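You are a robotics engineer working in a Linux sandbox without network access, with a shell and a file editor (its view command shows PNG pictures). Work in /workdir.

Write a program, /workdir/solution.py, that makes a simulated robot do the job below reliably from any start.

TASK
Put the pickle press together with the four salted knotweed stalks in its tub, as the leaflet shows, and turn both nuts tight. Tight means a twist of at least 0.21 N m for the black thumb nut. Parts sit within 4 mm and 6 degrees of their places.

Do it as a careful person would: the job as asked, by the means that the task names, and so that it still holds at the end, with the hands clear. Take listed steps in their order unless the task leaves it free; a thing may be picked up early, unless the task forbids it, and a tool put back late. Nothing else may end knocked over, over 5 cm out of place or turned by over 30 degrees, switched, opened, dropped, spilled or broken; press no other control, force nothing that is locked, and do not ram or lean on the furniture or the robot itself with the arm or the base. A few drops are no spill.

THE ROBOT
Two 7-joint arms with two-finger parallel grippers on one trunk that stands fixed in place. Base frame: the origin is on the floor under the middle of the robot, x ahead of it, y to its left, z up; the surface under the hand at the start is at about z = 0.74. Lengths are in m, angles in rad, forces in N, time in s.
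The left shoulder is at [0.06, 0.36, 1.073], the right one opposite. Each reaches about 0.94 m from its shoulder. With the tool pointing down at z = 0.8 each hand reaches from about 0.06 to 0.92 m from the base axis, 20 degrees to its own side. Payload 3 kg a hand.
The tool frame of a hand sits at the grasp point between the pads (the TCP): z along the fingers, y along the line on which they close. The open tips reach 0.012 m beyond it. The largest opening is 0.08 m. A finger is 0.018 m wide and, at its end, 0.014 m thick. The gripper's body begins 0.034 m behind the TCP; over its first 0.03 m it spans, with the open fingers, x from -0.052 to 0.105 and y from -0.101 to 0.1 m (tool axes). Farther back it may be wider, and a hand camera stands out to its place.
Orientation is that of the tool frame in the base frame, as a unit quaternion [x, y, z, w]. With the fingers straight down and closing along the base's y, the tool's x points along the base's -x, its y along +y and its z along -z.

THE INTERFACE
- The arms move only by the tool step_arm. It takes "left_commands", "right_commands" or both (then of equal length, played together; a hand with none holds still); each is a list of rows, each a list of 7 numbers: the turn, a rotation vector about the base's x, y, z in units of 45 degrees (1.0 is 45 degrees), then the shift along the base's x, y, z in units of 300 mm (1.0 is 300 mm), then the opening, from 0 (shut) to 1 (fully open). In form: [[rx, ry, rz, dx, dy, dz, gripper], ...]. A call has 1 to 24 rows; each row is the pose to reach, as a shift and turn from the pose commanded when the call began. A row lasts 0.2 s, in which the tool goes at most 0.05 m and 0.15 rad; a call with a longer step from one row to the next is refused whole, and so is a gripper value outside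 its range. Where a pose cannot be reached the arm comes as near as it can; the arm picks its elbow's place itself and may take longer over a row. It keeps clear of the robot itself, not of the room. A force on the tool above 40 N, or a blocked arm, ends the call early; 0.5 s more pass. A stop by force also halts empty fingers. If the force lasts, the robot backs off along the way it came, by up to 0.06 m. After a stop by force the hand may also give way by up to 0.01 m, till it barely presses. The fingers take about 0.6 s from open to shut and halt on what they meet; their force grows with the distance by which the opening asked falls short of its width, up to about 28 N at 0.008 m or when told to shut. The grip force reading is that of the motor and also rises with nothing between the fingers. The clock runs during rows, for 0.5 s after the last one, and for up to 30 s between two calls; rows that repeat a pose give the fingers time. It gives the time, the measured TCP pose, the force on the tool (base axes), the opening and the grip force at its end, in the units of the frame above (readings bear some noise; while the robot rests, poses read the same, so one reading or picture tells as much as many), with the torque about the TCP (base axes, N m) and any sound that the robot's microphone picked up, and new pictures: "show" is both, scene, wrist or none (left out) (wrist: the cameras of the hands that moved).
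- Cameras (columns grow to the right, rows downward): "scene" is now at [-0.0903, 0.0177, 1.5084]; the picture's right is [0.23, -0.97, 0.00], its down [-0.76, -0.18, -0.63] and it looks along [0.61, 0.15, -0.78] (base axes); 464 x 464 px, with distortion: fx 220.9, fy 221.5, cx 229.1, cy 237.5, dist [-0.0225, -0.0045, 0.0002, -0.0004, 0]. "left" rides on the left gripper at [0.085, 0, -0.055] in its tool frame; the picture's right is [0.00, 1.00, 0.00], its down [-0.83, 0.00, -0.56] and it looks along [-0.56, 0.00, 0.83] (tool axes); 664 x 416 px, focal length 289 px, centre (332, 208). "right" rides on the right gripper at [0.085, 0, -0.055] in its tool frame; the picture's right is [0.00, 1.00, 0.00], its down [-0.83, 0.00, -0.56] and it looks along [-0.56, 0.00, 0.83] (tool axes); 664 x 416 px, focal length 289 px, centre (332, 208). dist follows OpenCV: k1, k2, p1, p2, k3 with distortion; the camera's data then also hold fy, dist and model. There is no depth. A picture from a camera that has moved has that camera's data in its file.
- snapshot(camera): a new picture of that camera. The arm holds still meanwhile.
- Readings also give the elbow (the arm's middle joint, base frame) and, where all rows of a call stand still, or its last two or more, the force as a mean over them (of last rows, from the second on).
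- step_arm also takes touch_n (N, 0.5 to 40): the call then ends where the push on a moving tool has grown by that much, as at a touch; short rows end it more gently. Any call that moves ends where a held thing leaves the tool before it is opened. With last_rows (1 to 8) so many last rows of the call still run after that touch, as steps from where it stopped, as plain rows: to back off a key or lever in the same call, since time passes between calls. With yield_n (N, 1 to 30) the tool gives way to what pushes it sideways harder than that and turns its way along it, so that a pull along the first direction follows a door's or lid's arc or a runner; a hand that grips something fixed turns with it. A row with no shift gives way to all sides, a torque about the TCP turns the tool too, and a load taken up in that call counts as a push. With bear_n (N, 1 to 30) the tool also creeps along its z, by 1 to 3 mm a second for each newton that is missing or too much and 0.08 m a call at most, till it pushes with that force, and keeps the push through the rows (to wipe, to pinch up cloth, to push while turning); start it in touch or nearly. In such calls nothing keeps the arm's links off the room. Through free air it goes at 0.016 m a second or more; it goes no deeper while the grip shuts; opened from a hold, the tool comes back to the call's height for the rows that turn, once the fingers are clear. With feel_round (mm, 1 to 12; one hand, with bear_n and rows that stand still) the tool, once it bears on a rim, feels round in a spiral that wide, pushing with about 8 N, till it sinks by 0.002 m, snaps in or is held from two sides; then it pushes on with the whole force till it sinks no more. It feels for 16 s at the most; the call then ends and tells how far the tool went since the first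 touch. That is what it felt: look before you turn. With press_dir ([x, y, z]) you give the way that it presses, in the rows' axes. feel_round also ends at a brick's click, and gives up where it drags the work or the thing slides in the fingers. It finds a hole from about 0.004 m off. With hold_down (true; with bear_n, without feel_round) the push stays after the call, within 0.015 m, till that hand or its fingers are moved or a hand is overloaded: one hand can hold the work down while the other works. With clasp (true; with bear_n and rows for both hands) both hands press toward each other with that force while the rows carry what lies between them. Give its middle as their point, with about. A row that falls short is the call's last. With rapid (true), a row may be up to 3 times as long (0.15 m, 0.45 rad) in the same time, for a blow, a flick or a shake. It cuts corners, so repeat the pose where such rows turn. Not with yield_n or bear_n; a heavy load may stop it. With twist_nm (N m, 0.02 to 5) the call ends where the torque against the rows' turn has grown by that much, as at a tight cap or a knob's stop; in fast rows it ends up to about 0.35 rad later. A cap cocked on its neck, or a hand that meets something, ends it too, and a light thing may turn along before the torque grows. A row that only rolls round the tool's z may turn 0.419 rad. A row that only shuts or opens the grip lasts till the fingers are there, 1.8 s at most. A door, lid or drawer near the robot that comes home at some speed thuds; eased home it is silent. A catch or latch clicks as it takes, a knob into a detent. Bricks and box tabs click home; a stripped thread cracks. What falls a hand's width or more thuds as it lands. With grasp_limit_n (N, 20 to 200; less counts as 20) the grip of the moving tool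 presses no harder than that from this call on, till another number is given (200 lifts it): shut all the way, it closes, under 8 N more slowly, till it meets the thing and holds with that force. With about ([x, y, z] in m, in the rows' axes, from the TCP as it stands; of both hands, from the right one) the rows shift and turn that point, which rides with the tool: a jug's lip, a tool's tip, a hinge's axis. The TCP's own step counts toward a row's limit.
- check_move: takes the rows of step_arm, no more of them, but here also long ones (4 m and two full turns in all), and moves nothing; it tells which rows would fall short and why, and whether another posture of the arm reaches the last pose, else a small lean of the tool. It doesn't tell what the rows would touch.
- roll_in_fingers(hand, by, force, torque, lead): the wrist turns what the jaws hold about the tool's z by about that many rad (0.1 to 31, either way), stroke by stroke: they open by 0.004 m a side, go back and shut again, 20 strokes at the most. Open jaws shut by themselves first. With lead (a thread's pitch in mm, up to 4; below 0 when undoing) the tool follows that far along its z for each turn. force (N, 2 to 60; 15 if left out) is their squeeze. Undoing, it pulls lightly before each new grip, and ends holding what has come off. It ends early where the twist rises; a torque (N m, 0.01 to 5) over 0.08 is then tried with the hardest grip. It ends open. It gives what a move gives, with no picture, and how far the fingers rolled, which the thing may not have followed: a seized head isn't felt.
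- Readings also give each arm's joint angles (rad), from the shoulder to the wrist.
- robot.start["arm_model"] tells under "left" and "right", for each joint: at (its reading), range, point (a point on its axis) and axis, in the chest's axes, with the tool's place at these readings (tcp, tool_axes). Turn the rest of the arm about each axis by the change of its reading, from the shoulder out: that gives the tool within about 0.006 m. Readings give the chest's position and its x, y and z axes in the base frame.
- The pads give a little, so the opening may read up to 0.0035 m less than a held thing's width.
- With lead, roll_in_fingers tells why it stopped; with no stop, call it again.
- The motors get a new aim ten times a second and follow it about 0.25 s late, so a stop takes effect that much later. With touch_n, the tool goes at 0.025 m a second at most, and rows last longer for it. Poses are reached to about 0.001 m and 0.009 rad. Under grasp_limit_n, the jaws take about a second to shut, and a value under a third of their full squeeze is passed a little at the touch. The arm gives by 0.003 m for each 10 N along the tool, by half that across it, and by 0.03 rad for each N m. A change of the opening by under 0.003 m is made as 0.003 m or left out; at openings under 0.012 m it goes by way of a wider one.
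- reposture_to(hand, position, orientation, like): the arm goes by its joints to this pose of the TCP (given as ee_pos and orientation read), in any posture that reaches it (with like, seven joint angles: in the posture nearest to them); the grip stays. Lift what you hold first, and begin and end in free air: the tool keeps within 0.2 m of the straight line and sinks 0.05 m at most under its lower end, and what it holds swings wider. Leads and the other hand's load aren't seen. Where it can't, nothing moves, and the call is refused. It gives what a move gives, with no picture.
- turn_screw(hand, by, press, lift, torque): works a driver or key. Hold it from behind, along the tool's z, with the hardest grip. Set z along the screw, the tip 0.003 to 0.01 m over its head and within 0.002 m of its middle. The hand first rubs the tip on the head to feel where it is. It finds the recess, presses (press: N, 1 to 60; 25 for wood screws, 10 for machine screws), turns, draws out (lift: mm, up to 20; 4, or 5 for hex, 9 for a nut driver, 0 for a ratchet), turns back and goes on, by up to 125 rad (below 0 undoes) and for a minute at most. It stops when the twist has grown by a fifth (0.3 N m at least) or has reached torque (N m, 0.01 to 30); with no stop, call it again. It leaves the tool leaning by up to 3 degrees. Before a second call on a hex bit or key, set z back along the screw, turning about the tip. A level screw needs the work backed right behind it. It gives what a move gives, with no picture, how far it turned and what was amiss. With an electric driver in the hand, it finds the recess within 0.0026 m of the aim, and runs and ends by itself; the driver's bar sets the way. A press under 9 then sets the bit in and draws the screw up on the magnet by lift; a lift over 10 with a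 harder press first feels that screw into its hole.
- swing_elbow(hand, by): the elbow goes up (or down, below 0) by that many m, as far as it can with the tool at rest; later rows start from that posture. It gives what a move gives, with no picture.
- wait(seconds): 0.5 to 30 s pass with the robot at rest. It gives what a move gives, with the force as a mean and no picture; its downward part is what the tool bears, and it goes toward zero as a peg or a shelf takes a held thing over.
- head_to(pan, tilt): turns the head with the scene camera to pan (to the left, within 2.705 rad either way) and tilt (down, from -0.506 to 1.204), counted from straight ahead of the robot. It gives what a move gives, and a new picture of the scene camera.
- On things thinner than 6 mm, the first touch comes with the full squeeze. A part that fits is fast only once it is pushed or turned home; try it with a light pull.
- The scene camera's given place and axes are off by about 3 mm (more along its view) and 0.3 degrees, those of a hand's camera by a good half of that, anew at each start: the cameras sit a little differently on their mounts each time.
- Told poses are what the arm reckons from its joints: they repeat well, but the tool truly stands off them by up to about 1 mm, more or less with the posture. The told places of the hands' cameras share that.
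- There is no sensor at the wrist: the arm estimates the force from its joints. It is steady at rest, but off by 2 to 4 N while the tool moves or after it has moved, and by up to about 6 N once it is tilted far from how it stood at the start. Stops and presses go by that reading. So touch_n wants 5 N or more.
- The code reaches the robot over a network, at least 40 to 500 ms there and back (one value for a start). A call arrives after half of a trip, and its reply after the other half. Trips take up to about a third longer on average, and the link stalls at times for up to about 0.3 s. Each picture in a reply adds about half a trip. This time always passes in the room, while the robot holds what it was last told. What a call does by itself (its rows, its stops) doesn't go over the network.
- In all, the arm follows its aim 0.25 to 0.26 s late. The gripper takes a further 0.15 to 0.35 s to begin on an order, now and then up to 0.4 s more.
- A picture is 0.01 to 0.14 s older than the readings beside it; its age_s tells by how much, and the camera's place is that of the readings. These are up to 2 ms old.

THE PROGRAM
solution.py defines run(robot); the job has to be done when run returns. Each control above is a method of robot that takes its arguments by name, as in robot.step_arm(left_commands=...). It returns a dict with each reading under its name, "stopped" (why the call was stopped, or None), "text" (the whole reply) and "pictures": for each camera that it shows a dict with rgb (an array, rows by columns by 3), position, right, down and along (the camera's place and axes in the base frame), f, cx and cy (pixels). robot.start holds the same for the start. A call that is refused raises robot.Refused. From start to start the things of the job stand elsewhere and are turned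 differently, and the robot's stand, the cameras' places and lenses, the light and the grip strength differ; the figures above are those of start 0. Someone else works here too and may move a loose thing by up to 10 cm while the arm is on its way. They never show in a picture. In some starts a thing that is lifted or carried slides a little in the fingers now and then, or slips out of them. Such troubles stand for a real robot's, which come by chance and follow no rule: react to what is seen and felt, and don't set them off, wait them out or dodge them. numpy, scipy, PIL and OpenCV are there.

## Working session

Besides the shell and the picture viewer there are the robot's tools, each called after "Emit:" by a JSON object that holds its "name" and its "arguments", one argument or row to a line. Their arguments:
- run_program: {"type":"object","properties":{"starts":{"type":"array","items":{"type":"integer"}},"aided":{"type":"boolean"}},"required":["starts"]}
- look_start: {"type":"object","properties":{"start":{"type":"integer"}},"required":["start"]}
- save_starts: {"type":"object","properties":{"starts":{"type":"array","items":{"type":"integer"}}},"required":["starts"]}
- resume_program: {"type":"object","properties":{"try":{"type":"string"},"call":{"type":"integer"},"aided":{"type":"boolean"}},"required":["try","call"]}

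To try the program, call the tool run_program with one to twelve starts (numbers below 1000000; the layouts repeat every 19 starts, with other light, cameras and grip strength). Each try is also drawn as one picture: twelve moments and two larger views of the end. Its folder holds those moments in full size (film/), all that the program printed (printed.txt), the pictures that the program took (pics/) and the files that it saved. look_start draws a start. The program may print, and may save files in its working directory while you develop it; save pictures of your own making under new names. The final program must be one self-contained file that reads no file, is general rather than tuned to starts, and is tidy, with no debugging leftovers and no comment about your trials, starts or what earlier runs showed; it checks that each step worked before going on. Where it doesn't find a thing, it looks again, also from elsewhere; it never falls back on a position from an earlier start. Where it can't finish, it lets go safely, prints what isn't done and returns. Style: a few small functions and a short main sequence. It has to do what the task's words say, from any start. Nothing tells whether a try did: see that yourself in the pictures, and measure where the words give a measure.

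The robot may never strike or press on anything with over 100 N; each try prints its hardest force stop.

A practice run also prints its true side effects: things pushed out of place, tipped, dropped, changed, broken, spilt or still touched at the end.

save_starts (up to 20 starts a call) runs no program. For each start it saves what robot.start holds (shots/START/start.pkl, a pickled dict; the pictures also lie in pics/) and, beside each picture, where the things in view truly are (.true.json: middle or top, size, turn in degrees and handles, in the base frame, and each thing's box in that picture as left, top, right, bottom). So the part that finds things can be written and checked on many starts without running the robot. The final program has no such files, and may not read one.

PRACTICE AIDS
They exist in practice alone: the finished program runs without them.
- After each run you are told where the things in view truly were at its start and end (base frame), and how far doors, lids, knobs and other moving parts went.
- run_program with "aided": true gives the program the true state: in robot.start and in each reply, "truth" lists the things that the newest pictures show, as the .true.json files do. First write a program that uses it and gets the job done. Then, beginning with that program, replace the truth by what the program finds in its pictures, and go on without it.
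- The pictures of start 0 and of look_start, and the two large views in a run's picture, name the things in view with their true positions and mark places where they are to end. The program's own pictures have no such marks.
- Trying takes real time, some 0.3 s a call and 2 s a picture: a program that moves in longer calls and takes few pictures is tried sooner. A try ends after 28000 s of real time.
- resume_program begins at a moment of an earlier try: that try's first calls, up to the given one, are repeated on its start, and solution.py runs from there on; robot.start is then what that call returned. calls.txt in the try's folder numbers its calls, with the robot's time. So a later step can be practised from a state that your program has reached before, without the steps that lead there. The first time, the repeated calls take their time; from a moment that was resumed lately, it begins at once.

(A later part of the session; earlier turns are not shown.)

```bash
cd /workdir && cat src/c_vision.py
```

```text
# ---------------------------------------------------------------- seeing

MOUNT = shift(0.085, 0, -0.055) @ turn(-np.arctan2(85, 125) * Y) @ turn(90 * DEG * Z)
CELL = 3 * MM


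@dataclass(eq=False)
class Thing:
    model: Model
    pose: np.ndarray
    spread: np.ndarray = None          # covariance of its shift and turn, in the base's axes
    match: float = 0.0                 # the share of its edges that the pictures showed

    @property
    def solids(self):
        return self.model.solids.at(self.pose)


def spread_of(shifts, turns, axes=np.eye(4), lever=(0, 0, 0)):
    """A covariance from deviations in mm and degrees along a pose's axes, for a point on a lever."""
    deviations = np.r_[np.ones(3) * shifts * MM, np.ones(3) * turns * DEG]
    rotate = np.kron(np.eye(2), axes[:3, :3])
    rotate[:3, 3:] = np.cross(axes[:3, :3].T, lever).T
    return rotate @ np.diag(deviations ** 2) @ rotate.T


def sample(image, pixels):
    flat = pixels.reshape(-1, pixels.shape[-2], 2).astype(np.float32)
    out = cv2.remap(image, flat, None, cv2.INTER_LINEAR, borderMode=cv2.BORDER_REPLICATE)
    return out.reshape(pixels.shape[:-1] + image.shape[2:])


def balanced(rgb):
    """Redness, yellowness and lightness, measured from the prevailing grey of the table."""
    log = np.log(cv2.GaussianBlur(rgb, (0, 0), 1.0) + 4)
    colour = log @ np.array([[1, 0, 1 / 3], [-1.55, 1, 1 / 3], [0.55, -1, 1 / 3]], np.float32)
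    some = colour[::4, ::4].reshape(-1, 3)
    grey = np.array([0, 0.03, np.percentile(some[:, 2], 65)])
    for width in (0.12, 0.08, 0.06, 0.05, 0.05):
        weight = np.exp(-0.5 * (((some - grey) / (0.6 * width, width, 0.4)) ** 2).sum(1))
        grey = weight @ some / weight.sum()
    return np.moveaxis(colour - grey.astype(np.float32), -1, 0)


class View:
    """A picture of a hand camera that truly sits at `mount` on its tool."""

    def __init__(self, picture, opening, mount):
        told = shift(*picture["position"])
        told[:3, :3] = Rotation.from_matrix(np.array([picture[k] for k in ("right", "down", "along")]).T).as_matrix()
        self.tool = told @ inv(MOUNT)
        self.pose = self.tool @ mount
        self.eye = self.pose[:3, 3]
        self.focus, self.centre = picture["f"], np.array([picture["cx"], picture["cy"]]) - 0.5
        self.fingers = fingers(opening).at(self.tool)
        rgb = np.asarray(picture["rgb"], np.float32)
        self.shape = np.array(rgb.shape[1::-1])
        self.colour = balanced(rgb)
        self.image = cv2.GaussianBlur(rgb, (0, 0), 0.7)

    def project(self, points):
        local = (points - self.eye) @ self.pose[:3, :3]
        return self.centre + self.focus * local[..., :2] / np.maximum(local[..., 2:], 1e-3)

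    def holds(self, pixels, margin=4):
        return ((pixels > margin) & (pixels < self.shape - margin)).all(-1)

    def free(self, solids):
        """A mask of the pixels that neither the fingers nor these boxes cover."""
        mask = np.ones(self.shape[::-1], np.float32)
        corners = np.array(list(itertools.product((-1, 1), repeat=3)))
        covers = union(self.fingers, *solids)
        for pose, half in zip(covers.pose, covers.half):
            pixels = self.project(apply(pose, corners * (half + 1.5 * MM)))
            cv2.fillConvexPoly(mask, cv2.convexHull(np.clip(pixels, -2e4, 2e4).astype(np.int32)), 0)
        return mask

    def contrast(self, points, directions, reach):
        """How sharply the colour changes across each edge sample, at half pixels to either side."""
        pixels = self.project(points)
        along = unit(self.project(points + 0.1 * MM * directions) - pixels)
        across = along[:, ::-1] * (1, -1)
        steps = np.arange(-reach - 1, reach + 1.1, 0.5)
        spots = pixels[:, None] + steps[:, None] * across[:, None] + np.arange(-2, 3)[:, None, None, None] * along[:, None]
        profile = sample(self.image, spots).mean(0)
        change = (profile[:, 2:] - profile[:, :-2]) / (profile.mean((1, 2), keepdims=True) + 20)
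        light = change.mean(2)
        return across, steps[1:-1], np.sqrt(light ** 2 + 4 * ((change - light[..., None]) ** 2).sum(2))


def visible_edges(model, pose, view, others):
    """The model's edge samples, in its own frame, that this view should show."""
    eye = apply(inv(pose), view.eye) / MM
    edges = [model.edges]
    for x, radius, bottom, top in model.tubes:
        toward = np.arctan2(eye[1], eye[0] - x)
        for a in toward + np.array([-1, 1]) * np.arccos(min(1, radius / np.hypot(eye[0] - x, eye[1]))):
            at = x + radius * np.cos(a), radius * np.sin(a)
            edges.append(line((*at, bottom), (*at, top), 16))
    edges = np.vstack(edges)
    world = carried(pose, edges)
    sight = unit(world[:, :3] - view.eye)
    keep = view.holds(view.project(world[:, :3])) & (np.abs((sight * world[:, 3:]).sum(1)) < 0.95)
    if keep.any():
        covers = union(view.fingers, *others, *([] if model.clear else [model.solids.at(pose)]))
        keep[keep] = covers.entry(view.eye, world[keep, :3]) >= 1
    return edges[keep]


def strongest(view, edges, reach):
    """For each edge sample: the way across it, and the offset and strength of the likeliest edge there."""
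    across, steps, change = view.contrast(edges[:, :3], edges[:, 3:], reach)
    peak = (change[:, 1:-1] >= change[:, :-2]) & (change[:, 1:-1] > change[:, 2:])
    merit = peak * np.sqrt(change[:, 1:-1]) * np.exp(-(steps[1:-1] / reach) ** 2)
    best = merit.argmax(1) + 1
    a, b, c = (change[np.arange(len(best)), best + k] for k in (-1, 0, 1))
    offset = steps[best] + 0.25 * np.clip((a - c) / np.minimum(a - 2 * b + c, -1e-9), -1, 1)
    return across, offset, peak.any(1) * ramp(b, 0.01, 0.04)


def pull(thing, pose, view, edges, reach):
    """What one view tells of the pose: normal equations, eased for the view's own errors."""
    world = carried(pose, edges)
    points = world[:, :3]
    across, offset, strength = strongest(view, world, reach)
    nudged = view.project(points + 1e-5 * np.eye(3)[:, None]) - view.project(points)
    slope = (nudged * across).sum(2).T / 1e-5
    slope = np.hstack([slope, np.cross(points - pose[:3, 3], slope)])
    weighted = slope.T * strength / (1 + (offset / (0.3 * reach)) ** 2) ** 2
    sight = pose[:3, 3] - view.eye
    blur = 0.25 * MM / thing.model.size
    error = spread_of(0.15 + 2 * np.linalg.norm(sight), blur / DEG)
    error[:3, :3] += blur ** 2 * np.outer(sight, sight)
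    ease = np.linalg.inv(np.eye(6) + weighted @ slope @ error)
    return ease @ weighted @ slope, ease @ weighted @ offset


def coarse(thing, seen):
    """The pose within the thing's spread whose edges lie best on those of the views."""
    tables = []
    for view, edges in seen:
        world = carried(thing.pose, edges)
        across, steps, change = view.contrast(world[:, :3], world[:, 3:], 30)
        merit = cv2.GaussianBlur(np.sqrt(np.minimum(change, 0.2)), (13, 1), 2.0)
        tables.append((view, world[:, :3], across, merit))
    random = np.random.default_rng(0)
    root = np.linalg.cholesky(thing.spread + 1e-12 * np.eye(6))
    kept = np.zeros((1, 6))
    for width, keep in ((1.2, 12), (0.5, 8), (0.25, 4), (0.12, 1)):
        tried = np.vstack([kept, kept[random.integers(len(kept), size=300)] + width * random.normal(size=(300, 6))])
        change = tried @ root.T
        turns = Rotation.from_rotvec(change[:, 3:]).as_matrix().transpose(0, 2, 1)
        merits = []
        for view, points, across, merit in tables:
            shifted = (points - thing.pose[:3, 3]) @ turns + thing.pose[:3, 3] + change[:, None, :3]
            offset = ((view.project(shifted) - view.project(points)) * across).sum(2)
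            merits.append(merit[np.arange(len(points)), np.clip(np.rint(2 * offset) + 61, 0, 122).astype(int)])
        kept = tried[np.argsort(0.002 * (tried ** 2).sum(1) - np.hstack(merits).mean(1))[:keep]]
    change = root @ kept[0]
    return moved(thing.pose, change[:3], change[3:])


def fit(thing, views, others):
    """The thing with its pose drawn onto the edges in the views, as far as its spread allows."""
    def seen_from(pose):
        pairs = [(view, visible_edges(thing.model, pose, view, others)) for view in views]
        return [(view, edges) for view, edges in pairs if len(edges) >= 12]

    seen = seen_from(thing.pose)
    pose = coarse(thing, seen) if seen else thing.pose
    seen = seen_from(pose)
    if not seen:
        return replace(thing, match=0.0)
    trust = np.linalg.inv(thing.spread)
    for reach in (5, 4, 3, 3, 2.5, 2.5):
        pulls = [pull(thing, pose, view, edges, reach) for view, edges in seen]
        strayed = np.r_[pose[:3, 3] - thing.pose[:3, 3], rotvec(thing.pose, pose)]
        spread = np.linalg.inv(trust + sum(p[0] for p in pulls))
        change = spread @ (sum(p[1] for p in pulls) - trust @ strayed)
        pose = moved(pose, change[:3], change[3:])
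    found = [strongest(view, carried(pose, edges), 3) for view, edges in seen]
    match = np.concatenate([strength / (1 + (offset / 1.2) ** 2) for _, offset, strength in found]).mean()
    return Thing(thing.model, pose, (spread + spread.T) / 2, match)


def best_fit(thing, views, others):
    """Like fit, but it also tries the turns that a nut's lobes or the tub's sides are easily taken for."""
    spins, spread = (0,), thing.spread
    if thing.model is NUT:
        spins, spread = (0, -20, 20), spread + spread_of(0, (0, 0, 10), thing.pose)
    elif thing.model is TUB and spread[5, 5] > (4.5 * DEG) ** 2:
        spins = 0, 90
    tries = [Thing(thing.model, thing.pose @ turn(a * DEG * Z), spread) for a in spins]
    return max((fit(t, views, others) for t in tries), key=lambda t: t.match)


def refit(model, pose, spreads, view, others):
    """The fit near this pose; each wider spread must clearly better the narrower ones."""
    best = None
    for spread in spreads:
        if not best or best.match < 0.8:
            tried = best_fit(Thing(model, pose, spread), [view], others)
            best = tried if not best or tried.match > best.match + 0.1 else best
    return best


def spots(model, views, things, level, area):
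    """Where, and turned how, the model's colour patterns show in the views, as (score, pose)."""
    masked = [t.solids for t in things if t.model is LEAFLET]
    xs, ys = (np.arange(low - 0.2, high + 0.2, CELL) for low, high in area)
    cells = np.stack(np.meshgrid(xs, ys, [level], indexing="ij"), -1)[:, :, 0]
    cues = [(view, np.dstack([model.cue(*view.colour) * free, free]))
            for view in views for free in [np.pad(view.free(masked)[2:-2, 2:-2], 2)]]

    @lru_cache(None)
    def plan(z):
        total = sum(sample(cue, view.project(cells + z * Z)) for view, cue in cues)
        return np.dstack([total[..., 0] / np.maximum(total[..., 1], 0.5), np.minimum(total[..., 1], 1)])

    rim = int(0.2 / CELL)
    found = []
    for rank, (stance, marks, turns) in enumerate(model.stances):
        scores = []
        for yaw in turns:
            sums = np.zeros((2, len(xs) - 2 * rim, len(ys) - 2 * rim, 2), np.float32)
            for (x, y, z), weight in zip(apply(turn(yaw * Z), marks[:, :3]), marks[:, 3]):
                i, j = np.clip(np.rint(np.array([x, y]) / CELL).astype(int) + rim, 0, 2 * rim)
                sums[int(weight < 0)] += np.float32(abs(weight)) * plan(round(z, 3))[i:i + sums.shape[1], j:j + sums.shape[2]]
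            means = sums[..., 0] / np.maximum(sums[..., 1], 0.01)
            scores.append((means[0] - means[1]) * ramp(sums[..., 1].min(0), 0.3, 0.8))
        scores = np.array(scores)
        best = scores.max(0)
        for i, j in np.argwhere((best == cv2.dilate(best, np.ones((9, 9)))) & (best > 0.2)):
            where = shift(*cells[i + rim, j + rim]) @ turn(turns[scores[:, i, j].argmax()] * Z)
            found.append((np.tanh(1.5 * best[i, j]) * 0.92 ** rank, where @ stance))
    return sorted(found, key=lambda spot: -spot[0])


AREA = (0.2, 0.9), (-0.6, 0.6)
TABLETOP = box((0, 1500), both(1500), (-200, 0)).at(shift(z=TABLE))


def lowest_rest(points, middle, ground):
    """The rise and the two tilts that bring these points to rest on the ground with their middle lowest."""
    above = points * (1, 1, 0) + (TABLE + 0.03) * Z
    tops = TABLE + 0.03 - 0.1 * ground.entry(above, above - 0.1 * Z) + 0.25 * MM
    if np.ptp(tops) < MM:
        return tops.max() - points[:, 2].min(), 0, 0
    x, y, _ = (points - middle).T
    lifts = np.c_[np.ones(len(x)), y, -x]
    return linprog((1, 0, 0), -lifts, points[:, 2] - tops, bounds=[both(1), both(0.25), both(0.25)]).x


def resting(model, pose, things):
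    """The thing about at this spot, as it would rest on the table, the boards and the base."""
    points = apply(pose, model.solids.skin(0.3 * model.size))
    points = points[points[:, 2] < points[:, 2].min() + 12 * MM]
    slabs = [t.solids.first() for t in things if t.model in (BOARD, TRAY, BASE) and not model.large]
    rests = np.array([lowest_rest(points + slip, pose[:3, 3] + slip, union(TABLETOP, *slabs))
                      for slip in 4 * MM * np.array([X, Y, -X, -Y])])
    tilts = np.c_[rests[:, 1:], np.zeros(4)]
    changes = np.c_[np.outer(rests[:, 0], Z), tilts - np.outer(tilts @ pose[:3, 2], pose[:3, 2])]
    wide, tilt = 4 + 60 * model.size, 2 if tilts.any() else 0.5
    spread = spread_of((wide, wide, 0.4 + 0.4 * tilt), (tilt, tilt, 5)) + np.cov(changes.T)
    return Thing(model, moved(pose, *changes.mean(0).reshape(2, 3)), spread)


def on_table(model, views, things):
    """Guesses at things of this model that lie about, as (score, thing)."""
    return ((score, resting(model, pose, things)) for score, pose in spots(model, views, things, TABLE + 4 * MM, AREA))


def on_press(model, views, things):
    """Guesses at things of this model that have come down somewhere on the press, as (score, thing)."""
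    found = [spot for base in things if base.model is BASE for level in TABLE + np.arange(20, 110, 8) * MM
             for spot in spots(model, views, things, level, [(v - 0.11, v + 0.11) for v in base.pose[:2, 3]])]
    return ((score, Thing(model, pose, spread_of(6, (10, 10, 6)))) for score, pose in sorted(found, key=lambda s: -s[0]))


def overlap(a, b):
    """Whether two things would reach well into one another."""
    core = replace(a.solids, half=np.maximum(a.solids.half - 4 * MM, 1e-4))
    solids = b.solids.first() if b.model is BASE else b.solids
    return solids.distance(core.skin(0.3 * a.model.size)).min() < 0


def detect(model, views, things, count, where=on_table):
    """Up to so many further things of this model that the views show, the surest first."""
    others = [t.solids for t in things if not t.model.clear]
    alike = [t for t in things if t.model.cue is model.cue]
    guesses = ((score, guess) for score, guess in where(model, views, things) if not any(overlap(guess, t) for t in alike))
    fitted = []
    for score, guess in itertools.islice(guesses, count * len(model.stances) + 3):
        thing = best_fit(guess, views, others)
        fitted.append((thing.match * score, thing))
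    parts = [t for t in things if not t.model.large and not model.large]
    found = []
    for merit, thing in sorted(fitted, key=lambda pair: -pair[0]):
        if merit > 0.4 and not any(overlap(thing, other) for other in alike + parts + found):
            found.append(thing)
    return found[:count]


def calibrate(pictures):
    """Where a hand's camera truly sits, from how it sees the open fingers."""
    view = View({**pictures[0], "rgb": np.mean([p["rgb"] for p in pictures], 0)}, 1.0, MOUNT)
    pads = fit(Thing(PADS, view.tool, spread_of(2, 0.15)), [view], [])
    return inv(pads.pose) @ view.pose
```

```bash
cd /workdir && cat src/d_plan.py
```

```text
# ---------------------------------------------------------------- parts and grips

DOWN = turn(180 * DEG * Y)
OPEN, PITCH = 80 * MM, 1.25 * MM
HAND = union(box(both(22), both(102), (-105, -34)), cylinder(33, (-105, -60)),
             box((-52, 0), both(17), (-81, -46)), box((0, 107), both(23), (-85, -50)))
WRIST = union(cylinder(50, (-290, -105)), box(both(45), both(90), (-160, -125)))


@dataclass(eq=False)
class Grip:
    pose: np.ndarray                   # the tool's pose in the part's frame
    width: float                       # what the jaws read when they hold it
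    opening: float
    cost: float


def grips(width, opening, tips, headings, pitches=(0, -12, 12, -25, 25), cost=0.0, frame=np.eye(4)):
    """Grips from above with the fingertips down to these points (mm); the first of each are preferred."""
    out = []
    for (i, tip), (j, yaw), pitch in itertools.product(enumerate(tips), enumerate(headings), pitches):
        above = 12 * np.cos(pitch * DEG) + 9 * abs(np.sin(pitch * DEG))
        pose = shift(*(tip + above * Z) * MM) @ turn(yaw * DEG * Z) @ DOWN @ turn(pitch * DEG * Y)
        out.append(Grip(frame @ pose, width * MM, opening * MM, cost + 0.4 * (i > 0) + 0.4 * j + abs(pitch) / 40))
    return out


@dataclass(eq=False)
class Part:
    model: Model
    seats: list                        # its places, in the frame of the press's base
    alike: list                        # turns that leave it as it is
    grips: list
    depth: float                       # how far above its seat it begins to engage
    play: float                        # how far off centre it still goes in
    fall: float = 0.0                  # how far above its seat it may be let go
    stances: int = 1                   # in how many of its model's stances it may be put down


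def seats(z, xs=(0,), lying=np.eye(4)):
    return [shift(x * MM, 0, z * MM) @ lying for x in xs]


def spins(step, ends=(np.eye(4),)):
    return [turn(a * Z) @ end for a in yaws(360, step) for end in ends]


EITHER_END = np.eye(4), DOWN
STEPS = (
    Part(TUB, seats(19.6), spins(180), grips(2.8, 28, [(x, 48.6, 25) for x in (0, -22, 22)], (0, 180)), 8 * MM, 1.1 * MM),
    Part(GRID, seats(23.4), spins(180), grips(6.4, 12, [(0, 30, 7)], (90, -90)), 42 * MM, 1.4 * MM),
    Part(STALK, seats(36, (39, 13, -13, -39), turn(90 * DEG * Z) @ LYING), spins(15, EITHER_END),
         grips(70, 80, [(0, 0, 0), (0, 0, 2.5)], (90,), (0,), frame=inv(LYING))
         + grips(15, 26, [(x, 0, -5) for x in (0, -27, 27)], (0,), (0, -12, 12, -25, 25, 42), 2, inv(LYING)),
         42 * MM, 1.0 * MM, 48 * MM),
    Part(PLATE, seats(45), spins(180), grips(23.6, 44, [(x, 0, 20) for x in (0, -16, 16)], (0,)), 20 * MM, 1.4 * MM),
    Part(SLEEVE, seats(50.3, both(ROD_X)), spins(30, EITHER_END),
         grips(19, 38, [(0, 0, 20.5)], (0,))
         + grips(19, 32, [(x, 0, -7) for x in (18, 6, -4, -18)], (0,), (42, 50, 0, -20, 20), frame=inv(LYING)),
         96 * MM, 0.5 * MM, 10 * MM, 2),
    Part(BAR, seats(81.1), spins(180), grips(31.6, 46, [(x, 0, 3.8) for x in (0, -25, 25)], (0,)), 35 * MM, 0.55 * MM),
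    Part(NUT, seats(104.8, both(ROD_X)), spins(60),
         grips(28.1, 46, [(0, 0, 6)], (90,)) + grips(32.2, 46, [(0, 0, 6)], (0,), (0, -25, 25, -38, 38), 1), 11 * MM, 0.55 * MM),
)
PARTS = {part.model: part for part in STEPS}


@lru_cache(None)
def hand_points(opening, fine):
    steps = (3, 6, 15) if fine else (20, 20, 25)
    return np.vstack([s.skin(step * MM) for s, step in zip((fingers(opening), HAND, WRIST), steps)])


def clearance(tools, opening, solids):
    """The least distance between the hand, in any of these poses, and the solids."""
    return min(solids.near(apply(tool, hand_points(opening, False)), 25 * MM)
               .distance(apply(tool, hand_points(opening, True))).min() for tool in tools)


def crowding(tool, opening, solids):
    """The cost of bringing the hand so near to things on its way to this pose and from it."""
    room = clearance([tool], opening, solids)
    if room > 0.8 * MM:
        way = [raised(tool, 12 * MM), raised(tool, 40 * MM), backed(tool, 25 * MM), backed(tool, 60 * MM)]
        room = min(room, clearance(way, opening, solids))
    return max(0.0, 3 * MM / room - 0.5) if room > 0.8 * MM else np.inf


def release(tool, opening, solids, fall):
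    """How far above this pose the hand has room to let go, and what that costs."""
    lifts = np.arange(0, fall + MM / 4, MM / 2)
    lift = lifts[bisect(lifts[:-1], False, key=lambda by: clearance([raised(tool, by)], opening, solids) > 2 * MM)]
    return lift, lift / 0.03 + crowding(raised(tool, lift), opening, solids)


def cheapest(ranked, extra):
    """Of these (cost, pose), in rising order, the one that is cheapest with its extra cost."""
    best = np.inf, None
    for cost, pose in ranked[:10]:
        if cost < best[0]:
            best = min(best, (cost + extra(pose), pose), key=lambda pair: pair[0])
    return best


# ---------------------------------------------------------------- arms

class Trouble(Exception):
    """Something did not go as it should."""


@dataclass(eq=False)
class Held:
    part: Part
    pose: np.ndarray                   # in the tool's frame
    width: float
    opening: float                     # how far the jaws open to let it go


class Arm:
    """One arm with its hand camera."""

    def __init__(self, robot, readings, side):
        self.robot, self.readings, self.side = robot, readings, side
        self.sign = 1 if side == "left" else -1
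        self.shoulder = np.array(readings["chest position"]) + (0.06, 0.36 * self.sign, 0)
        self.rest = shift(0.41, 0.09 + 0.51 * self.sign, 1.05) @ DOWN
        self.opening, self.mount, self.held = OPEN, None, None

    @property
    def pose(self):
        pose = shift(*self.readings[self.side + "_ee_pos"])
        pose[:3, :3] = Rotation.from_quat(self.readings[self.side + "_orientation"]).as_matrix()
        return pose

    @property
    def width(self):
        return self.readings[self.side + "_gripper_width"]

    @property
    def parked(self):
        return gap(self.pose, self.rest) < 0.03

    def stretch(self, tool):
        """From the shoulder to the wrist."""
        return tool[:3, 3] - 0.207 * tool[:3, 2] - self.shoulder

    def easy_yaw(self, tool):
        """The hand's yaw at this place with the last joint in the middle of its range."""
        x, y, _ = self.stretch(tool)
        return np.arctan2(y, x) - self.sign * 45 * DEG

    def yaw(self, tool):
        """The hand's yaw, counted the way round that the last joint can turn."""
        easy = self.easy_yaw(tool)
        return easy + wrap(np.arctan2(-tool[1, 0] - tool[0, 1], tool[1, 1] - tool[0, 0]) - easy)

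    def strain(self, tool, yaw_now):
        """The cost of a pose that leans, or that lies near the limits of the arm."""
        lean, stretch = angle(tool[:3, 2], -Z), self.stretch(tool)
        near, far = np.hypot(*stretch[:2]), np.linalg.norm(stretch)
        wound = abs(self.yaw(tool) - self.easy_yaw(tool))
        if near < 0.262 or far > 0.78 or wound > 150 * DEG:
            return np.inf
        return ((lean / 0.45) ** 2 + (max(0, 0.31 - near) / 0.03) ** 2 + (max(0, far - 0.62) / 0.1) ** 2
                + (wound / 3) ** 4 + 0.1 * abs(self.yaw(tool) - yaw_now))

    def ranked(self, poses, grip, steepest):
        """Those poses of a part in which this arm can hold it so, as (cost, pose) in rising order."""
        tools, yaw_now = np.reshape(poses, (-1, 4, 4)) @ grip.pose, self.yaw(self.pose)
        costs = [(self.strain(tool, yaw_now), pose) for tool, pose in zip(tools, poses) if -tool[2, 2] > np.cos(steepest)]
        return sorted((pair for pair in costs if pair[0] < np.inf), key=lambda pair: pair[0])

    def path(self, a, b):
        """Poses from a to b, a row apart, that keep off the shoulder and within the last joint's range."""
        ends = np.array([[*p[:3, 3], self.yaw(p), *rotvec(turn(self.yaw(p) * Z) @ DOWN, p)] for p in (a, b)])
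        swing = abs(ends[1, 3] - ends[0, 3]) + np.linalg.norm(ends[1, 4:] - ends[0, 4:])
        nearest = min(0.3, *(np.hypot(*self.stretch(p)[:2]) for p in (a, b)))
        poses = []
        for state in np.linspace(*ends, int(max(gap(a, b) / 0.042, swing / 0.14)) + 2)[1:]:
            pose = shift(*state[:3]) @ turn(state[4:]) @ turn(state[3] * Z) @ DOWN
            out = self.stretch(pose) * (1, 1, 0)
            poses.append(moved(pose, max(0, nearest - np.linalg.norm(out)) * unit(out)))
        return poses

    def rows(self, poses):
        start, turned, rows = self.pose, np.zeros(3), []
        for pose in poses:
            short = rotvec(start, pose)
            turned = min(short, short - 2 * np.pi * unit(short), key=lambda v: np.linalg.norm(v - turned))
            rows.append([*turned / (45 * DEG), *(pose[:3, 3] - start[:3, 3]) / 0.3, self.opening / OPEN])
        return {self.side + "_commands": np.array(rows).tolist()}

    def play(self, poses, **options):
        """One call of step_arm; tells why it was stopped, if it was."""
        self.readings.update(self.robot.step_arm(**self.rows(poses), **options))
        if self.held and self.width < 0.4 * self.held.width:
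            lost, self.held = self.held, None
            raise Trouble(f"the {lost.part.model.name} slipped out of the fingers")
        return self.readings["stopped"]

    def reaches(self, *stations):
        poses = []
        for a, b in itertools.pairwise([self.pose, *stations]):
            poses += self.path(a, b)[::-9][::-1]
        return "fall short" not in self.robot.check_move(**self.rows(poses[:24]))["text"]

    def go(self, target):
        """Move through free air."""
        for _ in range(4):
            poses = self.path(self.pose, target)
            if self.play(poses[:24]):
                raise Trouble(f"the {self.side} arm was stopped: {self.readings['stopped']}")
            if len(poses) <= 24:
                return

    def settle(self, target, within=0.6 * MM):
        """Move through free air, and correct what is then amiss."""
        for _ in range(2):
            if gap(self.pose, target) > within or np.linalg.norm(rotvec(self.pose, target)) > within / 0.07:
                self.go(target)

    def feel(self, target):
        """Move until something is touched; tells how much of the way is left."""
        for _ in range(3):
            before = self.pose
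            stopped = self.play(self.path(before, target)[:24], touch_n=8)
            if not stopped or gap(self.pose, target) < 3 * MM or gap(self.pose, before) < 1.5 * MM:
                break
        return gap(self.pose, target)

    def roll(self, by, step=23 * DEG, **options):
        """Turn about the vertical, rising or sinking as a nut on its rod; tells whether it was stopped."""
        count = int(np.ceil(abs(by) / step))
        for first in range(0, count, 24):
            angles = by / count * (1 + np.arange(min(24, count - first)))
            if self.play([moved(self.pose, PITCH * a / (2 * np.pi) * Z, a * Z) for a in angles], **options):
                return True
        return False

    def jaws(self, opening):
        self.opening = opening
        self.play([self.pose])

    def picture(self):
        return self.robot.snapshot(camera=self.side)["pictures"][self.side]

    def look(self):
        return View(self.picture(), self.width, self.mount)
```

```bash
cd /workdir && cat src/e_job.py
```

```text
# ---------------------------------------------------------------- the bench

COUNTS = {LEAFLET: 1, BOARD: 1, TRAY: 1, BASE: 1, PLATE: 1, BAR: 1, GRID: 1, TUB: 1, STALK: 4, NUT: 2, SLEEVE: 2}
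OUTLOOKS = (                           # a camera's x, y to its own side, z, yaw and tilt
    (0.52, 0.25, 1.11, 0, 15), (0.36, 0.25, 1.06, 0, 5), (0.40, 0.37, 1.06, -45, 22), (0.46, 0.14, 1.08, 0, 12))


class Bench:
    """What stands where, and the arms that work there."""

    def __init__(self, robot):
        readings = dict(robot.start)
        self.arms = [Arm(robot, readings, side) for side in ("left", "right")]
        self.base, self.loose, self.seated, self.tight = None, [], [], set()

    def things(self, but=None):
        return [t for t in [self.base, *self.loose, *self.seated] if t and t is not but]

    def lying(self, model):
        return [t for t in self.loose if t.model is model]

    def obstacles(self, arm, but=None):
        resting_hands = [union(HAND, WRIST).at(other.rest) for other in self.arms if other is not arm]
        return union(TABLETOP, *resting_hands, *(t.solids for t in self.things(but)))

    def covers(self, but=None):
        return [t.solids for t in self.things(but) if not t.model.clear]

    def free_seats(self, part):
        places = [self.base.pose @ seat for seat in part.seats]
        return [p for p in places if not any(t.model is part.model and gap(t.pose, p) < 0.01 for t in self.seated)]

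    def press(self):
        """One model of the base and all that sits on it."""
        load = [(t.model, inv(self.base.pose) @ t.pose) for t in self.seated]
        return replace(BASE, solids=union(BASE.solids, *(model.solids.at(pose) for model, pose in load)),
                       edges=np.vstack([BASE.edges, *(carried(pose, model.edges) for model, pose in load)]))

    def move_base(self, pose):
        if self.base and pose[:3, 0] @ self.base.pose[:3, 0] < 0:
            pose = pose @ turn(180 * DEG * Z)
        for thing in self.seated:
            thing.pose = pose @ inv(self.base.pose) @ thing.pose
        self.base = Thing(BASE, pose)

    def enter(self, thing):
        """Note a thing as seated if it lies in a place that is due, else as loose; tells which."""
        due = next((part for part in STEPS if self.free_seats(part)), None) if self.base else None
        skin = apply(thing.pose, thing.model.solids.skin(10 * MM))
        for seat in self.free_seats(due) if due and due.model is thing.model else ():
            if thing.model.solids.at(seat).distance(skin).max() < 4 * MM:
                self.seated.append(Thing(thing.model, seat @ turn((heading(inv(seat) @ thing.pose) * (thing.model is NUT)) * Z)))
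                return True
        self.loose.append(thing)
        return False

    def travel(self, arm, target):
        """Go up, across and down, no higher than it takes to pass over everything."""
        points = hand_points(arm.held.opening if arm.held else arm.opening, False)
        if arm.held:
            points = np.vstack([points, apply(arm.held.pose, arm.held.part.model.solids.skin(15 * MM))])
        solids = union(TABLETOP.at(shift(z=0.055)), *(t.solids for t in self.things()))
        start = arm.pose
        for level in max(start[2, 3], target[2, 3]) + np.arange(0, 0.2, 0.015):
            up, over = (raised(p, level - p[2, 3]) for p in (start, target))
            if all(solids.distance(apply(p, points)).min() > 22 * MM for p in [up, *arm.path(up, over)]):
                break
        if gap(start, up) > MM:
            arm.go(up)
        arm.go(over)
        if gap(over, target) > MM:
            arm.go(target)

    def withdraw(self, *arms, but=None):
        for arm in arms or self.arms:
            if arm is not but and not arm.parked:
                self.travel(arm, arm.rest)


def outlook(arm, x, y, z, yaw, tilt):
    """The tool's pose for a view over the table."""
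    tool = turn(arm.sign * yaw * DEG * Z) @ turn((34.2 - tilt) * DEG * Y) @ DOWN
    return moved(tool, (x, 0.03 + arm.sign * y, z) - (tool @ MOUNT)[:3, 3])


def survey(bench):
    """Find everything anew with the free hands' cameras; while something is missing, look from further places."""
    pictures = {}
    for arm in sorted(bench.arms, key=lambda arm: arm.parked):
        if arm.held:
            bench.withdraw(arm)
        else:
            pictures[arm], arm.opening = [], OPEN
    for count, place in enumerate(OUTLOOKS, 1):
        for arm in pictures:
            bench.travel(arm, outlook(arm, *place))
            pictures[arm].append(arm.picture())
        if count > 1 and identify(bench, pictures):
            return
    if not bench.base:
        raise Trouble("the base of the press is nowhere to be seen")


def identify(bench, pictures):
    """Enter what the pictures show (from one hand alone, just the base); tells whether nothing is missing."""
    for arm in pictures:
        if arm.mount is None:
            arm.mount = calibrate(pictures[arm])
    views = [View(picture, OPEN, arm.mount) for arm in pictures for picture in pictures[arm]]
    if len(pictures) < 2:
        return find_base(bench, views)
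    bench.loose = [t for t in bench.loose if t.model.large]
    return all([find_base(bench, views) if model is BASE else find(bench, views, model) for model in COUNTS])


def find_base(bench, views):
    found = detect(bench.press(), views, [t for t in bench.loose if t.model.large], 1)
    if found:
        bench.move_base(found[0].pose)
    return bool(found)


def find(bench, views, model):
    """Enter the things of this model that lie about or have fallen on the press; tells whether that is all."""
    if model.large:
        others = [t for t in bench.loose if t.model is not model]
        bench.loose = others + (detect(model, views, others, 1) or bench.lying(model))
        return bool(bench.lying(model))
    missing = COUNTS[model] - sum(t.model is model for t in bench.seated)
    for where in on_table, on_press:
        for thing in detect(model, views, bench.things(), missing, where) if missing else ():
            bench.enter(thing)
            missing -= 1
    return not missing


def check_base(bench, arm, view):
    """Refresh the base's pose from a close view; tells whether it still stands about where it did."""
    covers = [t.solids for t in bench.loose if not t.model.clear]
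    if arm.held and not arm.held.part.model.clear:
        covers.append(arm.held.part.model.solids.at(view.tool @ arm.held.pose))

    def level(pose):
        return shift(*pose[:2, 3], TABLE) @ turn(heading(pose) * Z)

    spreads = [spread_of((wide, wide, 0.6), (0.25, 0.25, turned)) for wide, turned in ((2, 1.5), (8, 4), (1, 0.7))]
    press = refit(bench.press(), level(bench.base.pose), spreads[:2], view, covers)
    if press.match > 0.45:
        bench.move_base(press.pose)
        covers += [t.solids for t in bench.seated]
        bench.move_base(refit(BASE, level(press.pose), spreads[2:], view, covers).pose)
    return press.match > 0.45
```

```bash
cd /workdir && cat src/f_job.py; cat dev/hook.py; cat dev/lg.sh
```

```text
# ---------------------------------------------------------------- taking and placing

HOVER, STEEPEST = 65 * MM, 55 * DEG


@dataclass(eq=False)
class Plan:
    cost: float
    arm: Arm
    grip: Grip
    thing: Thing
    start: np.ndarray                  # the thing's pose, turned to suit the grip
    goal: np.ndarray


def plans(bench, part, things, spots=None):
    """Ways to take one of these things to a free seat, or else to one of the spots: the best first."""
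    goals, steepest, fall = (bench.free_seats(part), 30 * DEG, part.fall) if spots is None else (spots, STEEPEST, 0)
    options = []
    for arm, grip in itertools.product(bench.arms, part.grips):
        starts = {thing: arm.ranked([thing.pose @ t for t in part.alike], grip, STEEPEST) for thing in things}
        ends = any(starts.values()) and arm.ranked([goal @ t for goal in goals for t in part.alike], grip, steepest)
        cost = grip.cost + 0.5 * arm.parked
        options += [(cost + starts[t][0][0] + ends[0][0], cost, arm, grip, t, starts[t], ends)
                    for t in things if starts[t] and ends]

    def complete(_, cost, arm, grip, thing, starts, ends):
        around, others = bench.obstacles(arm), bench.obstacles(arm, thing)
        taking, start = cheapest(starts, lambda p: crowding(p @ grip.pose, grip.opening, around))
        if taking < np.inf:
            putting, goal = cheapest(ends, lambda p: release(p @ grip.pose, grip.opening, others, fall)[1])
            if putting < np.inf:
                return Plan(cost + taking + putting, arm, grip, thing, start, goal)

    completed = filter(None, itertools.starmap(complete, sorted(options, key=lambda option: option[0])))
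    while batch := list(itertools.islice(completed, 6)):
        yield from sorted(batch, key=lambda plan: plan.cost)


def choose(bench, part, things, spots=None):
    """The best plan that its arm can carry out, with the other arm out of the way."""
    for plan in plans(bench, part, things, spots):
        bench.withdraw(but=plan.arm)
        take, put = plan.start @ plan.grip.pose, plan.goal @ plan.grip.pose
        over = [raised(p, TABLE + 0.19 - p[2, 3]) for p in (take, put)]
        if plan.arm.reaches(over[0], backed(take, HOVER), take, *over, put):
            return plan
    return None


def clear_spots(bench, model, stance):
    """Poses in this stance for a part on the table or a board, well away from other things."""
    lying, _, turns = model.stances[stance]
    x, y, _ = bench.base.pose[:3, 3]
    places = np.array([(x + dx, y + dy, TABLE + 0.02) for dx in np.arange(-0.05, 0.12, 0.04) for dy in np.arange(-0.36, 0.37, 0.04)])
    rooms = union(*(t.solids for t in bench.things() if t.model not in (BOARD, TRAY))).distance(places)
    places = places[rooms >= min(0.8 * rooms.max(), 0.09)]
    spots = [resting(model, shift(*place) @ turn(yaw * Z) @ lying, bench.things())
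             for place in places[::len(places) // 24 + 1] for yaw in yaws(180, 45)[:len(turns)]]
    solids, skin = union(*(t.solids for t in bench.things())), model.solids.skin(0.2 * model.size)
    return [t.pose for t in spots if t.spread[2, 2] < MM ** 2 and solids.distance(apply(raised(t.pose, 5 * MM), skin)).min() > 4 * MM]


def pick(bench, plan):
    """Look at the part from close by, take it and lift it, unless the look shows no room for the fingers."""
    arm, grip, thing = plan.arm, plan.grip, plan.thing
    name = thing.model.name
    arm.opening = grip.opening
    bench.travel(arm, backed(plan.start @ grip.pose, HOVER))
    spreads = [thing.spread + spread_of((wide, wide, 0.5), (0.5, 0.5, turned)) for wide, turned in ((3, 3), (10, 10))]
    seen = refit(thing.model, plan.start, spreads, arm.look(), bench.covers(thing))
    if seen.match < 0.5:
        raise Trouble(f"the {name} is not where it was")
    thing.pose = seen.pose
    tool = thing.pose @ grip.pose
    if clearance([tool, backed(tool, 25 * MM)], grip.opening, bench.obstacles(arm)) < 0:
        return False
    arm.settle(backed(tool, 25 * MM))
    if arm.feel(tool) > 3.5 * MM:
        raise Trouble(f"the fingers met something on their way to the {name}")
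    before = inv(arm.pose) @ thing.pose
    arm.jaws(0)
    if not 0.5 * grip.width < arm.width < grip.width + 5 * MM:
        arm.jaws(grip.opening)
        raise Trouble(f"the fingers missed the {name}")
    pose = inv(grip.pose)
    pose[[0, 2], 3] = before[[0, 2], 3]
    arm.held = Held(PARTS[thing.model], pose, arm.width, grip.opening)
    bench.loose.remove(thing)
    arm.feel(raised(arm.pose, 20 * MM))
    return True


def check_hold(arm, view):
    """See how the part truly sits in the fingers: as it was taken, or slid."""
    pose = view.tool @ arm.held.pose
    spreads = [spread_of(shifts, turns, view.tool, pose[:3, 3] - view.tool[:3, 3])
               for shifts, turns in (((0.6, 0.3, 0.6), (0.6, 0.8, 0.6)), ((4, 0.5, 4), (1.5, 8, 2)))]
    arm.held.pose = inv(view.tool) @ refit(arm.held.part.model, pose, spreads, view, []).pose


def aim(bench, arm, seat):
    """The tool's pose for letting the held part go at this seat, and how far above the seat that is."""
    tool = bench.base.pose @ seat @ inv(arm.held.pose)
    lift, cost = release(tool, arm.held.opening, bench.obstacles(arm), arm.held.part.fall)
    if cost == np.inf:
        raise Trouble(f"the {arm.held.part.model.name} has slid too far in the fingers")
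    return raised(tool, lift), lift


def line_up(bench, arm, seat):
    """Bring the held part over its seat, looking twice on the way down; tells whether the press was there."""
    depth = arm.held.part.depth
    for move, height in ((bench.travel, max(depth, ROD_TOP * MM - seat[2, 3]) + 25 * MM), (Arm.go, depth + 10 * MM)):
        tool, lift = aim(bench, arm, seat)
        move(arm, raised(tool, max(height - lift, 10 * MM)))
        view = arm.look()
        check_hold(arm, view)
        if not check_base(bench, arm, view):
            return False
    return True


def find_way_in(arm, tool):
    """Try spots ever farther round the one where the held part has landed on a rim, till it sinks."""
    landed = moved(tool, arm.pose[:3, 3] - tool[:3, 3])
    for count in range(2, 17):
        spot = moved(landed, arm.held.part.play * np.sqrt(count) * turn(137.5 * DEG * count * Z)[:3, 0])
        arm.go(raised(spot, 2 * MM))
        arm.feel(raised(spot, -4 * MM))
        if arm.pose[2, 3] < landed[2, 3] - 2 * MM:
            return True
    return False


def insert(bench, arm, seat):
    """Lower the held part to its seat, or lift it out again; tells whether it got there."""
    tool, lift = aim(bench, arm, seat)
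    outside = raised(tool, max(arm.held.part.depth - lift, 0) + 4 * MM)
    arm.settle(outside)
    for _ in range(5):
        arm.feel(tool if lift else raised(tool, -1.5 * MM))
        if arm.pose[2, 3] - tool[2, 3] < 3 * MM:
            return True
        if not find_way_in(arm, tool):
            break
        tool = moved(tool, (arm.pose - tool)[:3, 3] * (1, 1, 0))
    arm.feel(raised(arm.pose, outside[2, 3] + 6 * MM - arm.pose[2, 3]))
    return False


def let_go(arm):
    opening, arm.held = arm.held.opening, None
    arm.jaws(opening)
    arm.feel(backed(arm.pose, 15 * MM))
    arm.go(backed(arm.pose, HOVER - 15 * MM))


def place(bench, arm, seat):
    """Put the held part in this place on the press, let go and see that it sits."""
    model = arm.held.part.model
    for _ in range(4):
        if not line_up(bench, arm, seat):
            survey(bench)
        elif insert(bench, arm, seat):
            break
    else:
        raise Trouble(f"the {model.name} does not go into its place")
    let_go(arm)
    view = arm.look()
    bench.seated.append(Thing(model, bench.base.pose @ seat))
    check_base(bench, arm, view)
    bench.seated.pop()
    seen = refit(model, bench.base.pose @ seat, [spread_of(1.5, 1.5), spread_of(4, 5)], view, bench.covers())
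    if seen.match < 0.35 or not bench.enter(seen):
        raise Trouble(f"the {model.name} does not sit in its place")


def set_down(bench, arm, goal):
    """Put the held part down on a clear spot."""
    bench.travel(arm, raised(goal @ inv(arm.held.pose), 20 * MM))
    check_hold(arm, arm.look())
    tool = goal @ inv(arm.held.pose)
    arm.go(raised(tool, 10 * MM))
    arm.feel(raised(tool, -2 * MM))
    bench.loose.append(Thing(arm.held.part.model, goal, spread_of((2, 2, 0.6), (0.5, 0.5, 3))))
    let_go(arm)


def unload(bench, arm):
    """Put down what this hand holds."""
    part, grip, solids = arm.held.part, Grip(inv(arm.held.pose), arm.held.width, arm.held.opening, 0), bench.obstacles(arm)
    for stance in range(len(part.model.stances)):
        goals = [spot @ t for spot in clear_spots(bench, part.model, stance) for t in part.alike]
        cost, goal = cheapest(arm.ranked(goals, grip, 60 * DEG), lambda p: crowding(raised(p, 3 * MM) @ grip.pose, grip.opening, solids))
        if cost < np.inf:
            return set_down(bench, arm, goal)
    raise Trouble(f"there is no room to put the {part.model.name} down")


def move_aside(bench, thing):
    """Take a part to a clear spot, upright if that can be done; tells whether there was a way."""
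    part = PARTS[thing.model]
    for stance in range(part.stances):
        if plan := choose(bench, part, [thing], clear_spots(bench, thing.model, stance)):
            if pick(bench, plan):
                set_down(bench, plan.arm, plan.goal)
            return True
    return False


def shut_in(bench):
    """The loose parts that could not be taken once the press has grown beside them."""
    later, found = copy(bench), []
    for part in STEPS:
        for thing in bench.lying(part.model):
            later.loose = [t for t in later.loose if t.model is not part.model] + [thing]
            takes = ((arm, grip, start) for grip in part.grips for arm in bench.arms
                     for _, start in arm.ranked([thing.pose @ t for t in part.alike], grip, 35 * DEG)[:10])
            if all(crowding(start @ grip.pose, grip.opening, later.obstacles(arm)) > 2 for arm, grip, start in takes):
                found.append(thing)
            later.loose.remove(thing)
        later.seated = later.seated + [Thing(part.model, seat) for seat in bench.free_seats(part)]
    return found


def fit_one(bench, part):
    """Put one more part of this kind in its place; first move it, or its neighbour, aside if need be."""
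    for _ in range(5):
        wanted = bench.lying(part.model)
        if plan := choose(bench, part, wanted):
            if pick(bench, plan):
                return place(bench, plan.arm, inv(bench.base.pose) @ plan.goal)
            continue
        near = [t for t in bench.loose if not t.model.large and any(0 < gap(t.pose, w.pose) < 0.12 for w in wanted)]
        if not any(move_aside(bench, thing) for thing in wanted + near):
            break
    raise Trouble(f"no {part.model.name} can be taken")


# ---------------------------------------------------------------- tightening

FLATS = PARTS[NUT].grips[0]
NUT_DOWN, STROKE = 97.25 * MM, 240 * DEG


def wind_up(arm, nut):
    """The tool's pose on the nut's flats from which a whole stroke can be turned."""
    tool = nut.pose @ FLATS.pose
    spin = arm.easy_yaw(tool) + STROKE / 2 - arm.yaw(tool)
    return moved(tool, turned=(spin - wrap(spin, 60 * DEG)) * Z)


def over_bar(bench, pose):
    return (inv(bench.base.pose) @ pose)[2, 3] - NUT_DOWN


def check_nut(bench, arm, nut):
    """See how the nut is turned on its rod; tells how high it is seen over the bar."""
    view = arm.look()
    if not check_base(bench, arm, view):
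        raise Trouble("the press is not where it was")
    seen = refit(NUT, nut.pose, [spread_of((0.4, 0.4, 2), (0.5, 0.5, 5))], view, bench.covers(nut))
    if seen.match < 0.4:
        raise Trouble("a nut is not to be seen on its rod")
    nut.pose = shift(*nut.pose[:3, 3]) @ turn(heading(seen.pose) * Z)
    return over_bar(bench, seen.pose)


def reach_nut(bench, nut):
    """Bring the open fingers of the nearer hand down round the nut; tells which arm that is."""
    arm = min(bench.arms, key=lambda arm: np.linalg.norm(arm.stretch(nut.pose @ FLATS.pose)) + 0.05 * arm.parked)
    bench.withdraw(but=arm)
    arm.opening = FLATS.opening
    bench.travel(arm, backed(wind_up(arm, nut), HOVER))
    check_nut(bench, arm, nut)
    arm.settle(backed(wind_up(arm, nut), 25 * MM))
    if arm.feel(wind_up(arm, nut)) > 3 * MM:
        raise Trouble("the fingers met something on their way to a nut")
    return arm


def stroke(bench, arm, nut, snug):
    """Turn the nut on by one stroke: briskly, slowly near the bar, or up to the full twist; tells whether it held."""
    arm.roll(arm.yaw(wind_up(arm, nut)) - arm.yaw(arm.pose))
    arm.settle(wind_up(arm, nut), 1.3 * MM)
    arm.jaws(0)
    if abs(arm.width - FLATS.width - 2 * MM) > 4 * MM:
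        raise Trouble("the fingers missed a nut")
    start = arm.yaw(arm.pose)
    if snug:
        held = arm.roll(-30 * DEG, 1.5 * DEG, twist_nm=0.35)
    else:
        brisk = np.clip(2 * np.pi * over_bar(bench, nut.pose) / PITCH - 90 * DEG, 0, STROKE)
        held = arm.roll(-brisk, twist_nm=0.3) or arm.roll(brisk - STROKE, 5 * DEG, twist_nm=0.2)
    spin = arm.yaw(arm.pose) - start
    nut.pose = moved(nut.pose, PITCH * spin / (2 * np.pi) * Z, spin * Z)
    arm.jaws(FLATS.opening)
    return held


def tighten(bench, nut):
    """Screw a nut down till it is snug, and with a fresh grip till it withstands the full twist."""
    arm = reach_nut(bench, nut)
    snug = nut in bench.tight
    for _ in range(20):
        held = stroke(bench, arm, nut, snug)
        if snug and held:
            break
        snug = held
    else:
        raise Trouble("a nut turns without getting tight")
    arm.go(backed(arm.pose, 45 * MM))
    if check_nut(bench, arm, nut) > 2.5 * MM:
        raise Trouble("a nut is stuck above the bar")
    bench.tight.add(nut)


# ---------------------------------------------------------------- the job

ATTEMPTS = 14


def stand_clear(bench):
    """Take the hands up out of the work, and put down what they hold."""
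    for arm in bench.arms:
        if not arm.held and not arm.opening:
            arm.jaws(min(arm.width + 10 * MM, OPEN))
        if arm.pose[2, 3] < TABLE + 0.17:
            arm.feel(raised(arm.pose, 30 * MM))
    for arm in bench.arms:
        if arm.held:
            unload(bench, arm)


def assemble(bench):
    """Take stock, and carry on with the leaflet's steps from wherever the work stands."""
    stand_clear(bench)
    survey(bench)
    for thing in shut_in(bench):
        move_aside(bench, thing)
    for part in STEPS:
        while bench.free_seats(part):
            fit_one(bench, part)
    nuts = [thing for thing in bench.seated if thing.model is NUT]
    for nut in nuts + nuts[:1]:
        tighten(bench, nut)


def undone(bench):
    missing = [part.model.name for part in STEPS if not bench.base or bench.free_seats(part)]
    return ", ".join([f"fitting the {name}" for name in missing] + ["tightening the nuts"])


def run(robot):
    bench = Bench(robot)
    for _ in range(ATTEMPTS):
        try:
            assemble(bench)
            print("The press is put together and both nuts are tight.")
            break
        except (Trouble, robot.Refused) as trouble:
            print(f"Taking stock again: {trouble}.")
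    else:
        print(f"Not done: {undone(bench)}.")
        with suppress(Trouble, robot.Refused):
            stand_clear(bench)
    with suppress(Trouble, robot.Refused):
        bench.withdraw()


# ---- DEV HOOKS
import pickle, traceback, time as _time
class _S: n=0; k=-1; t=0; truth=None; pic=None; recs=[]; log=None; rd={}
def _log(*a):
    if _S.log is None: _S.log=open('log.txt','w',buffering=1)
    print(f'[{_S.n} {_S.t:.0f}s]',*a,file=_S.log)
class _Proxy:
    def __init__(s,r): s._r=r; s.start=r.start; s.Refused=r.Refused
    def __getattr__(s,k):
        def f(**kw):
            _S.n+=1; r=getattr(s._r,k)(**kw); _S.t=r.get('t',_S.t)
            if r.get('truth'): _S.truth=r['truth']
            if k=='snapshot': _S.k+=1; _S.pic=f"{_S.n:03d}_{kw['camera']}"
            if k=='check_move' and 'fall short' in r['text']: _log('  check:',r['text'][:230])
            if k=='step_arm':
                h='left' if 'left_commands' in kw else 'right'
                ex={a:b for a,b in r.items() if not a.startswith(('left','right','chest','head','pic','stopped')) and a not in('t','text','stopped','truth')}
                if r['stopped'] or 'twist_nm' in kw or any('allow' not in e for e in ex): _log('  step',{a:b for a,b in kw.items() if 'commands' not in a},(r['stopped'] or '')[:90],{a:b for a,b in ex.items() if 'allow' not in a and 'stopped' not in a} or '','T',r[h+'_wrist_torque'][2],'F',r[h+'_wrist_force'],'w',r[h+'_gripper_width'],'q7',r[h+'_joint angles'][6],'z',r[h+'_ee_pos'][2])
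            return r
        return f
_NAME={'press base':'base','pickle tub':'tub','drain grid':'grid','pressing plate':'plate','salted knotweed stalk':'stalk','press bar':'bar','bamboo sleeve':'sleeve','black thumb nut':'nut'}
_CZ=dict(base=58,plate=17.6,bar=7.9,grid=9.5,tub=22.5,stalk=0,sleeve=0,nut=8.5)
def _err(model,pose):
    T=[t for t in _S.truth or [] if _NAME.get(t['name'])==model.name]
    if not T: return ''
    c=apply(pose,_CZ[model.name]*MM*Z); t=min(T,key=lambda t:np.linalg.norm(c-t['centre']))
    return f"err{((c-t['centre'])*1e3).round(1)} yaw{t['yaw']:.0f}"
def _d(a,b): return f"d{((b[:3,3]-a[:3,3])*1e3).round(1)} r{(rotvec(a,b)/DEG).round(1)}"
def _wrap(name,after=None,before=None,owner=None):
    f=getattr(owner,name) if owner else globals()[name]
    def g(*a,**k):
        s=before(*a,**k) if before else None
        r=f(*a,**k)
        if after: after(r,s,*a,**k)
        return r
    if owner: setattr(owner,name,g)
    else: globals()[name]=g
np.set_printoptions(suppress=True,linewidth=200)
def _refit_after(r,s,model,pose,spreads,view,others):
    _S.recs.append(dict(n=_S.n,k=_S.k,pic=_S.pic,model=model.name,pose=pose,spreads=spreads,others=[(o.pose,o.half,o.round) for o in others],mount=inv(view.tool)@view.pose,width=_S.width,out=r.pose,match=r.match,truth=_S.truth))
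    _log(f" refit {model.name if model in COUNTS else 'press'}{'' if others else ' held'} m"+'/'.join(f'{m:.2f}' for m in _S.ms),_d(pose,r.pose),_err(model,r.pose))
_S.ms=[]
_wrap('best_fit',lambda r,s,*a:_S.ms.append(r.match))
_wrap('refit',_refit_after,lambda *a:_S.ms.clear())
_wrap('look',before=lambda arm:setattr(_S,'width',arm.width),owner=Arm)
_wrap('pick',lambda r,s,b,p:_log(' picked',r,p.arm.width),lambda b,p:_log(f"PICK {p.thing.model.name} {p.arm.side} at {p.start[:3,3].round(3)} g{[i for q in STEPS for i,g in enumerate(q.grips) if g is p.grip]} cost {p.cost:.1f} lean {angle((p.start@p.grip.pose)[:3,2],-Z)/DEG:.0f},{angle((p.goal@p.grip.pose)[:3,2],-Z)/DEG:.0f}"))
_wrap('insert',lambda r,s,b,arm,seat:_log(' insert',r,_d(b.base.pose@seat,arm.pose@arm.held.pose)))
_wrap('find_way_in',lambda r,s,arm,tool:_log(' wayin',r,'calls',_S.n-s[0],'from',s[1],'to',_d(tool,arm.pose)),lambda arm,tool:(_S.n,_d(tool,arm.pose)))
_wrap('identify',lambda r,s,b,p:_log('identify',r,' '.join(f'{t.model.name[:3]}{t.match:.2f}' for t in b.loose),'seated',len(b.seated),'|',' '.join(t.model.name+_err(t.model,t.pose) for t in b.things() if t.model.name in _CZ and _err(t.model,t.pose) and np.abs(eval(','.join(_err(t.model,t.pose).split(']')[0][4:].split()))).max()>3)))
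_wrap('set_down',before=lambda b,arm,goal,*a:_log('SET DOWN',goal[:3,3].round(3)))
_wrap('tighten',before=lambda b,n:_log('TIGHTEN'))
_wrap('check_nut',lambda r,s,b,arm,nut:_log(f' nut height {r*1e3:.2f} count {over_bar(b,nut.pose)*1e3:.2f}'))
_wrap('roll',lambda r,s,arm,by,*a,**k:_log(f' rolled {(arm.yaw(arm.pose)-s)/DEG:.0f} of {by/DEG:.0f}') if k and by else None,lambda arm,*a,**k:arm.yaw(arm.pose),owner=Arm)
_wrap('__init__',before=lambda s,m:_log('TROUBLE',m),owner=Trouble)
_run=run
def run(robot):
    try: _run(_Proxy(robot))
    except Exception: _log(traceback.format_exc()); print('CRASH',traceback.format_exc()[-300:])
    finally: _log('END'); pickle.dump(_S.recs,open('recs.pkl','wb'))
#!/bin/bash
# lg.sh rundir [pattern] [width]
grep -E "${2:-.}" $1/log.txt | cut -c1-${3:-170}
```

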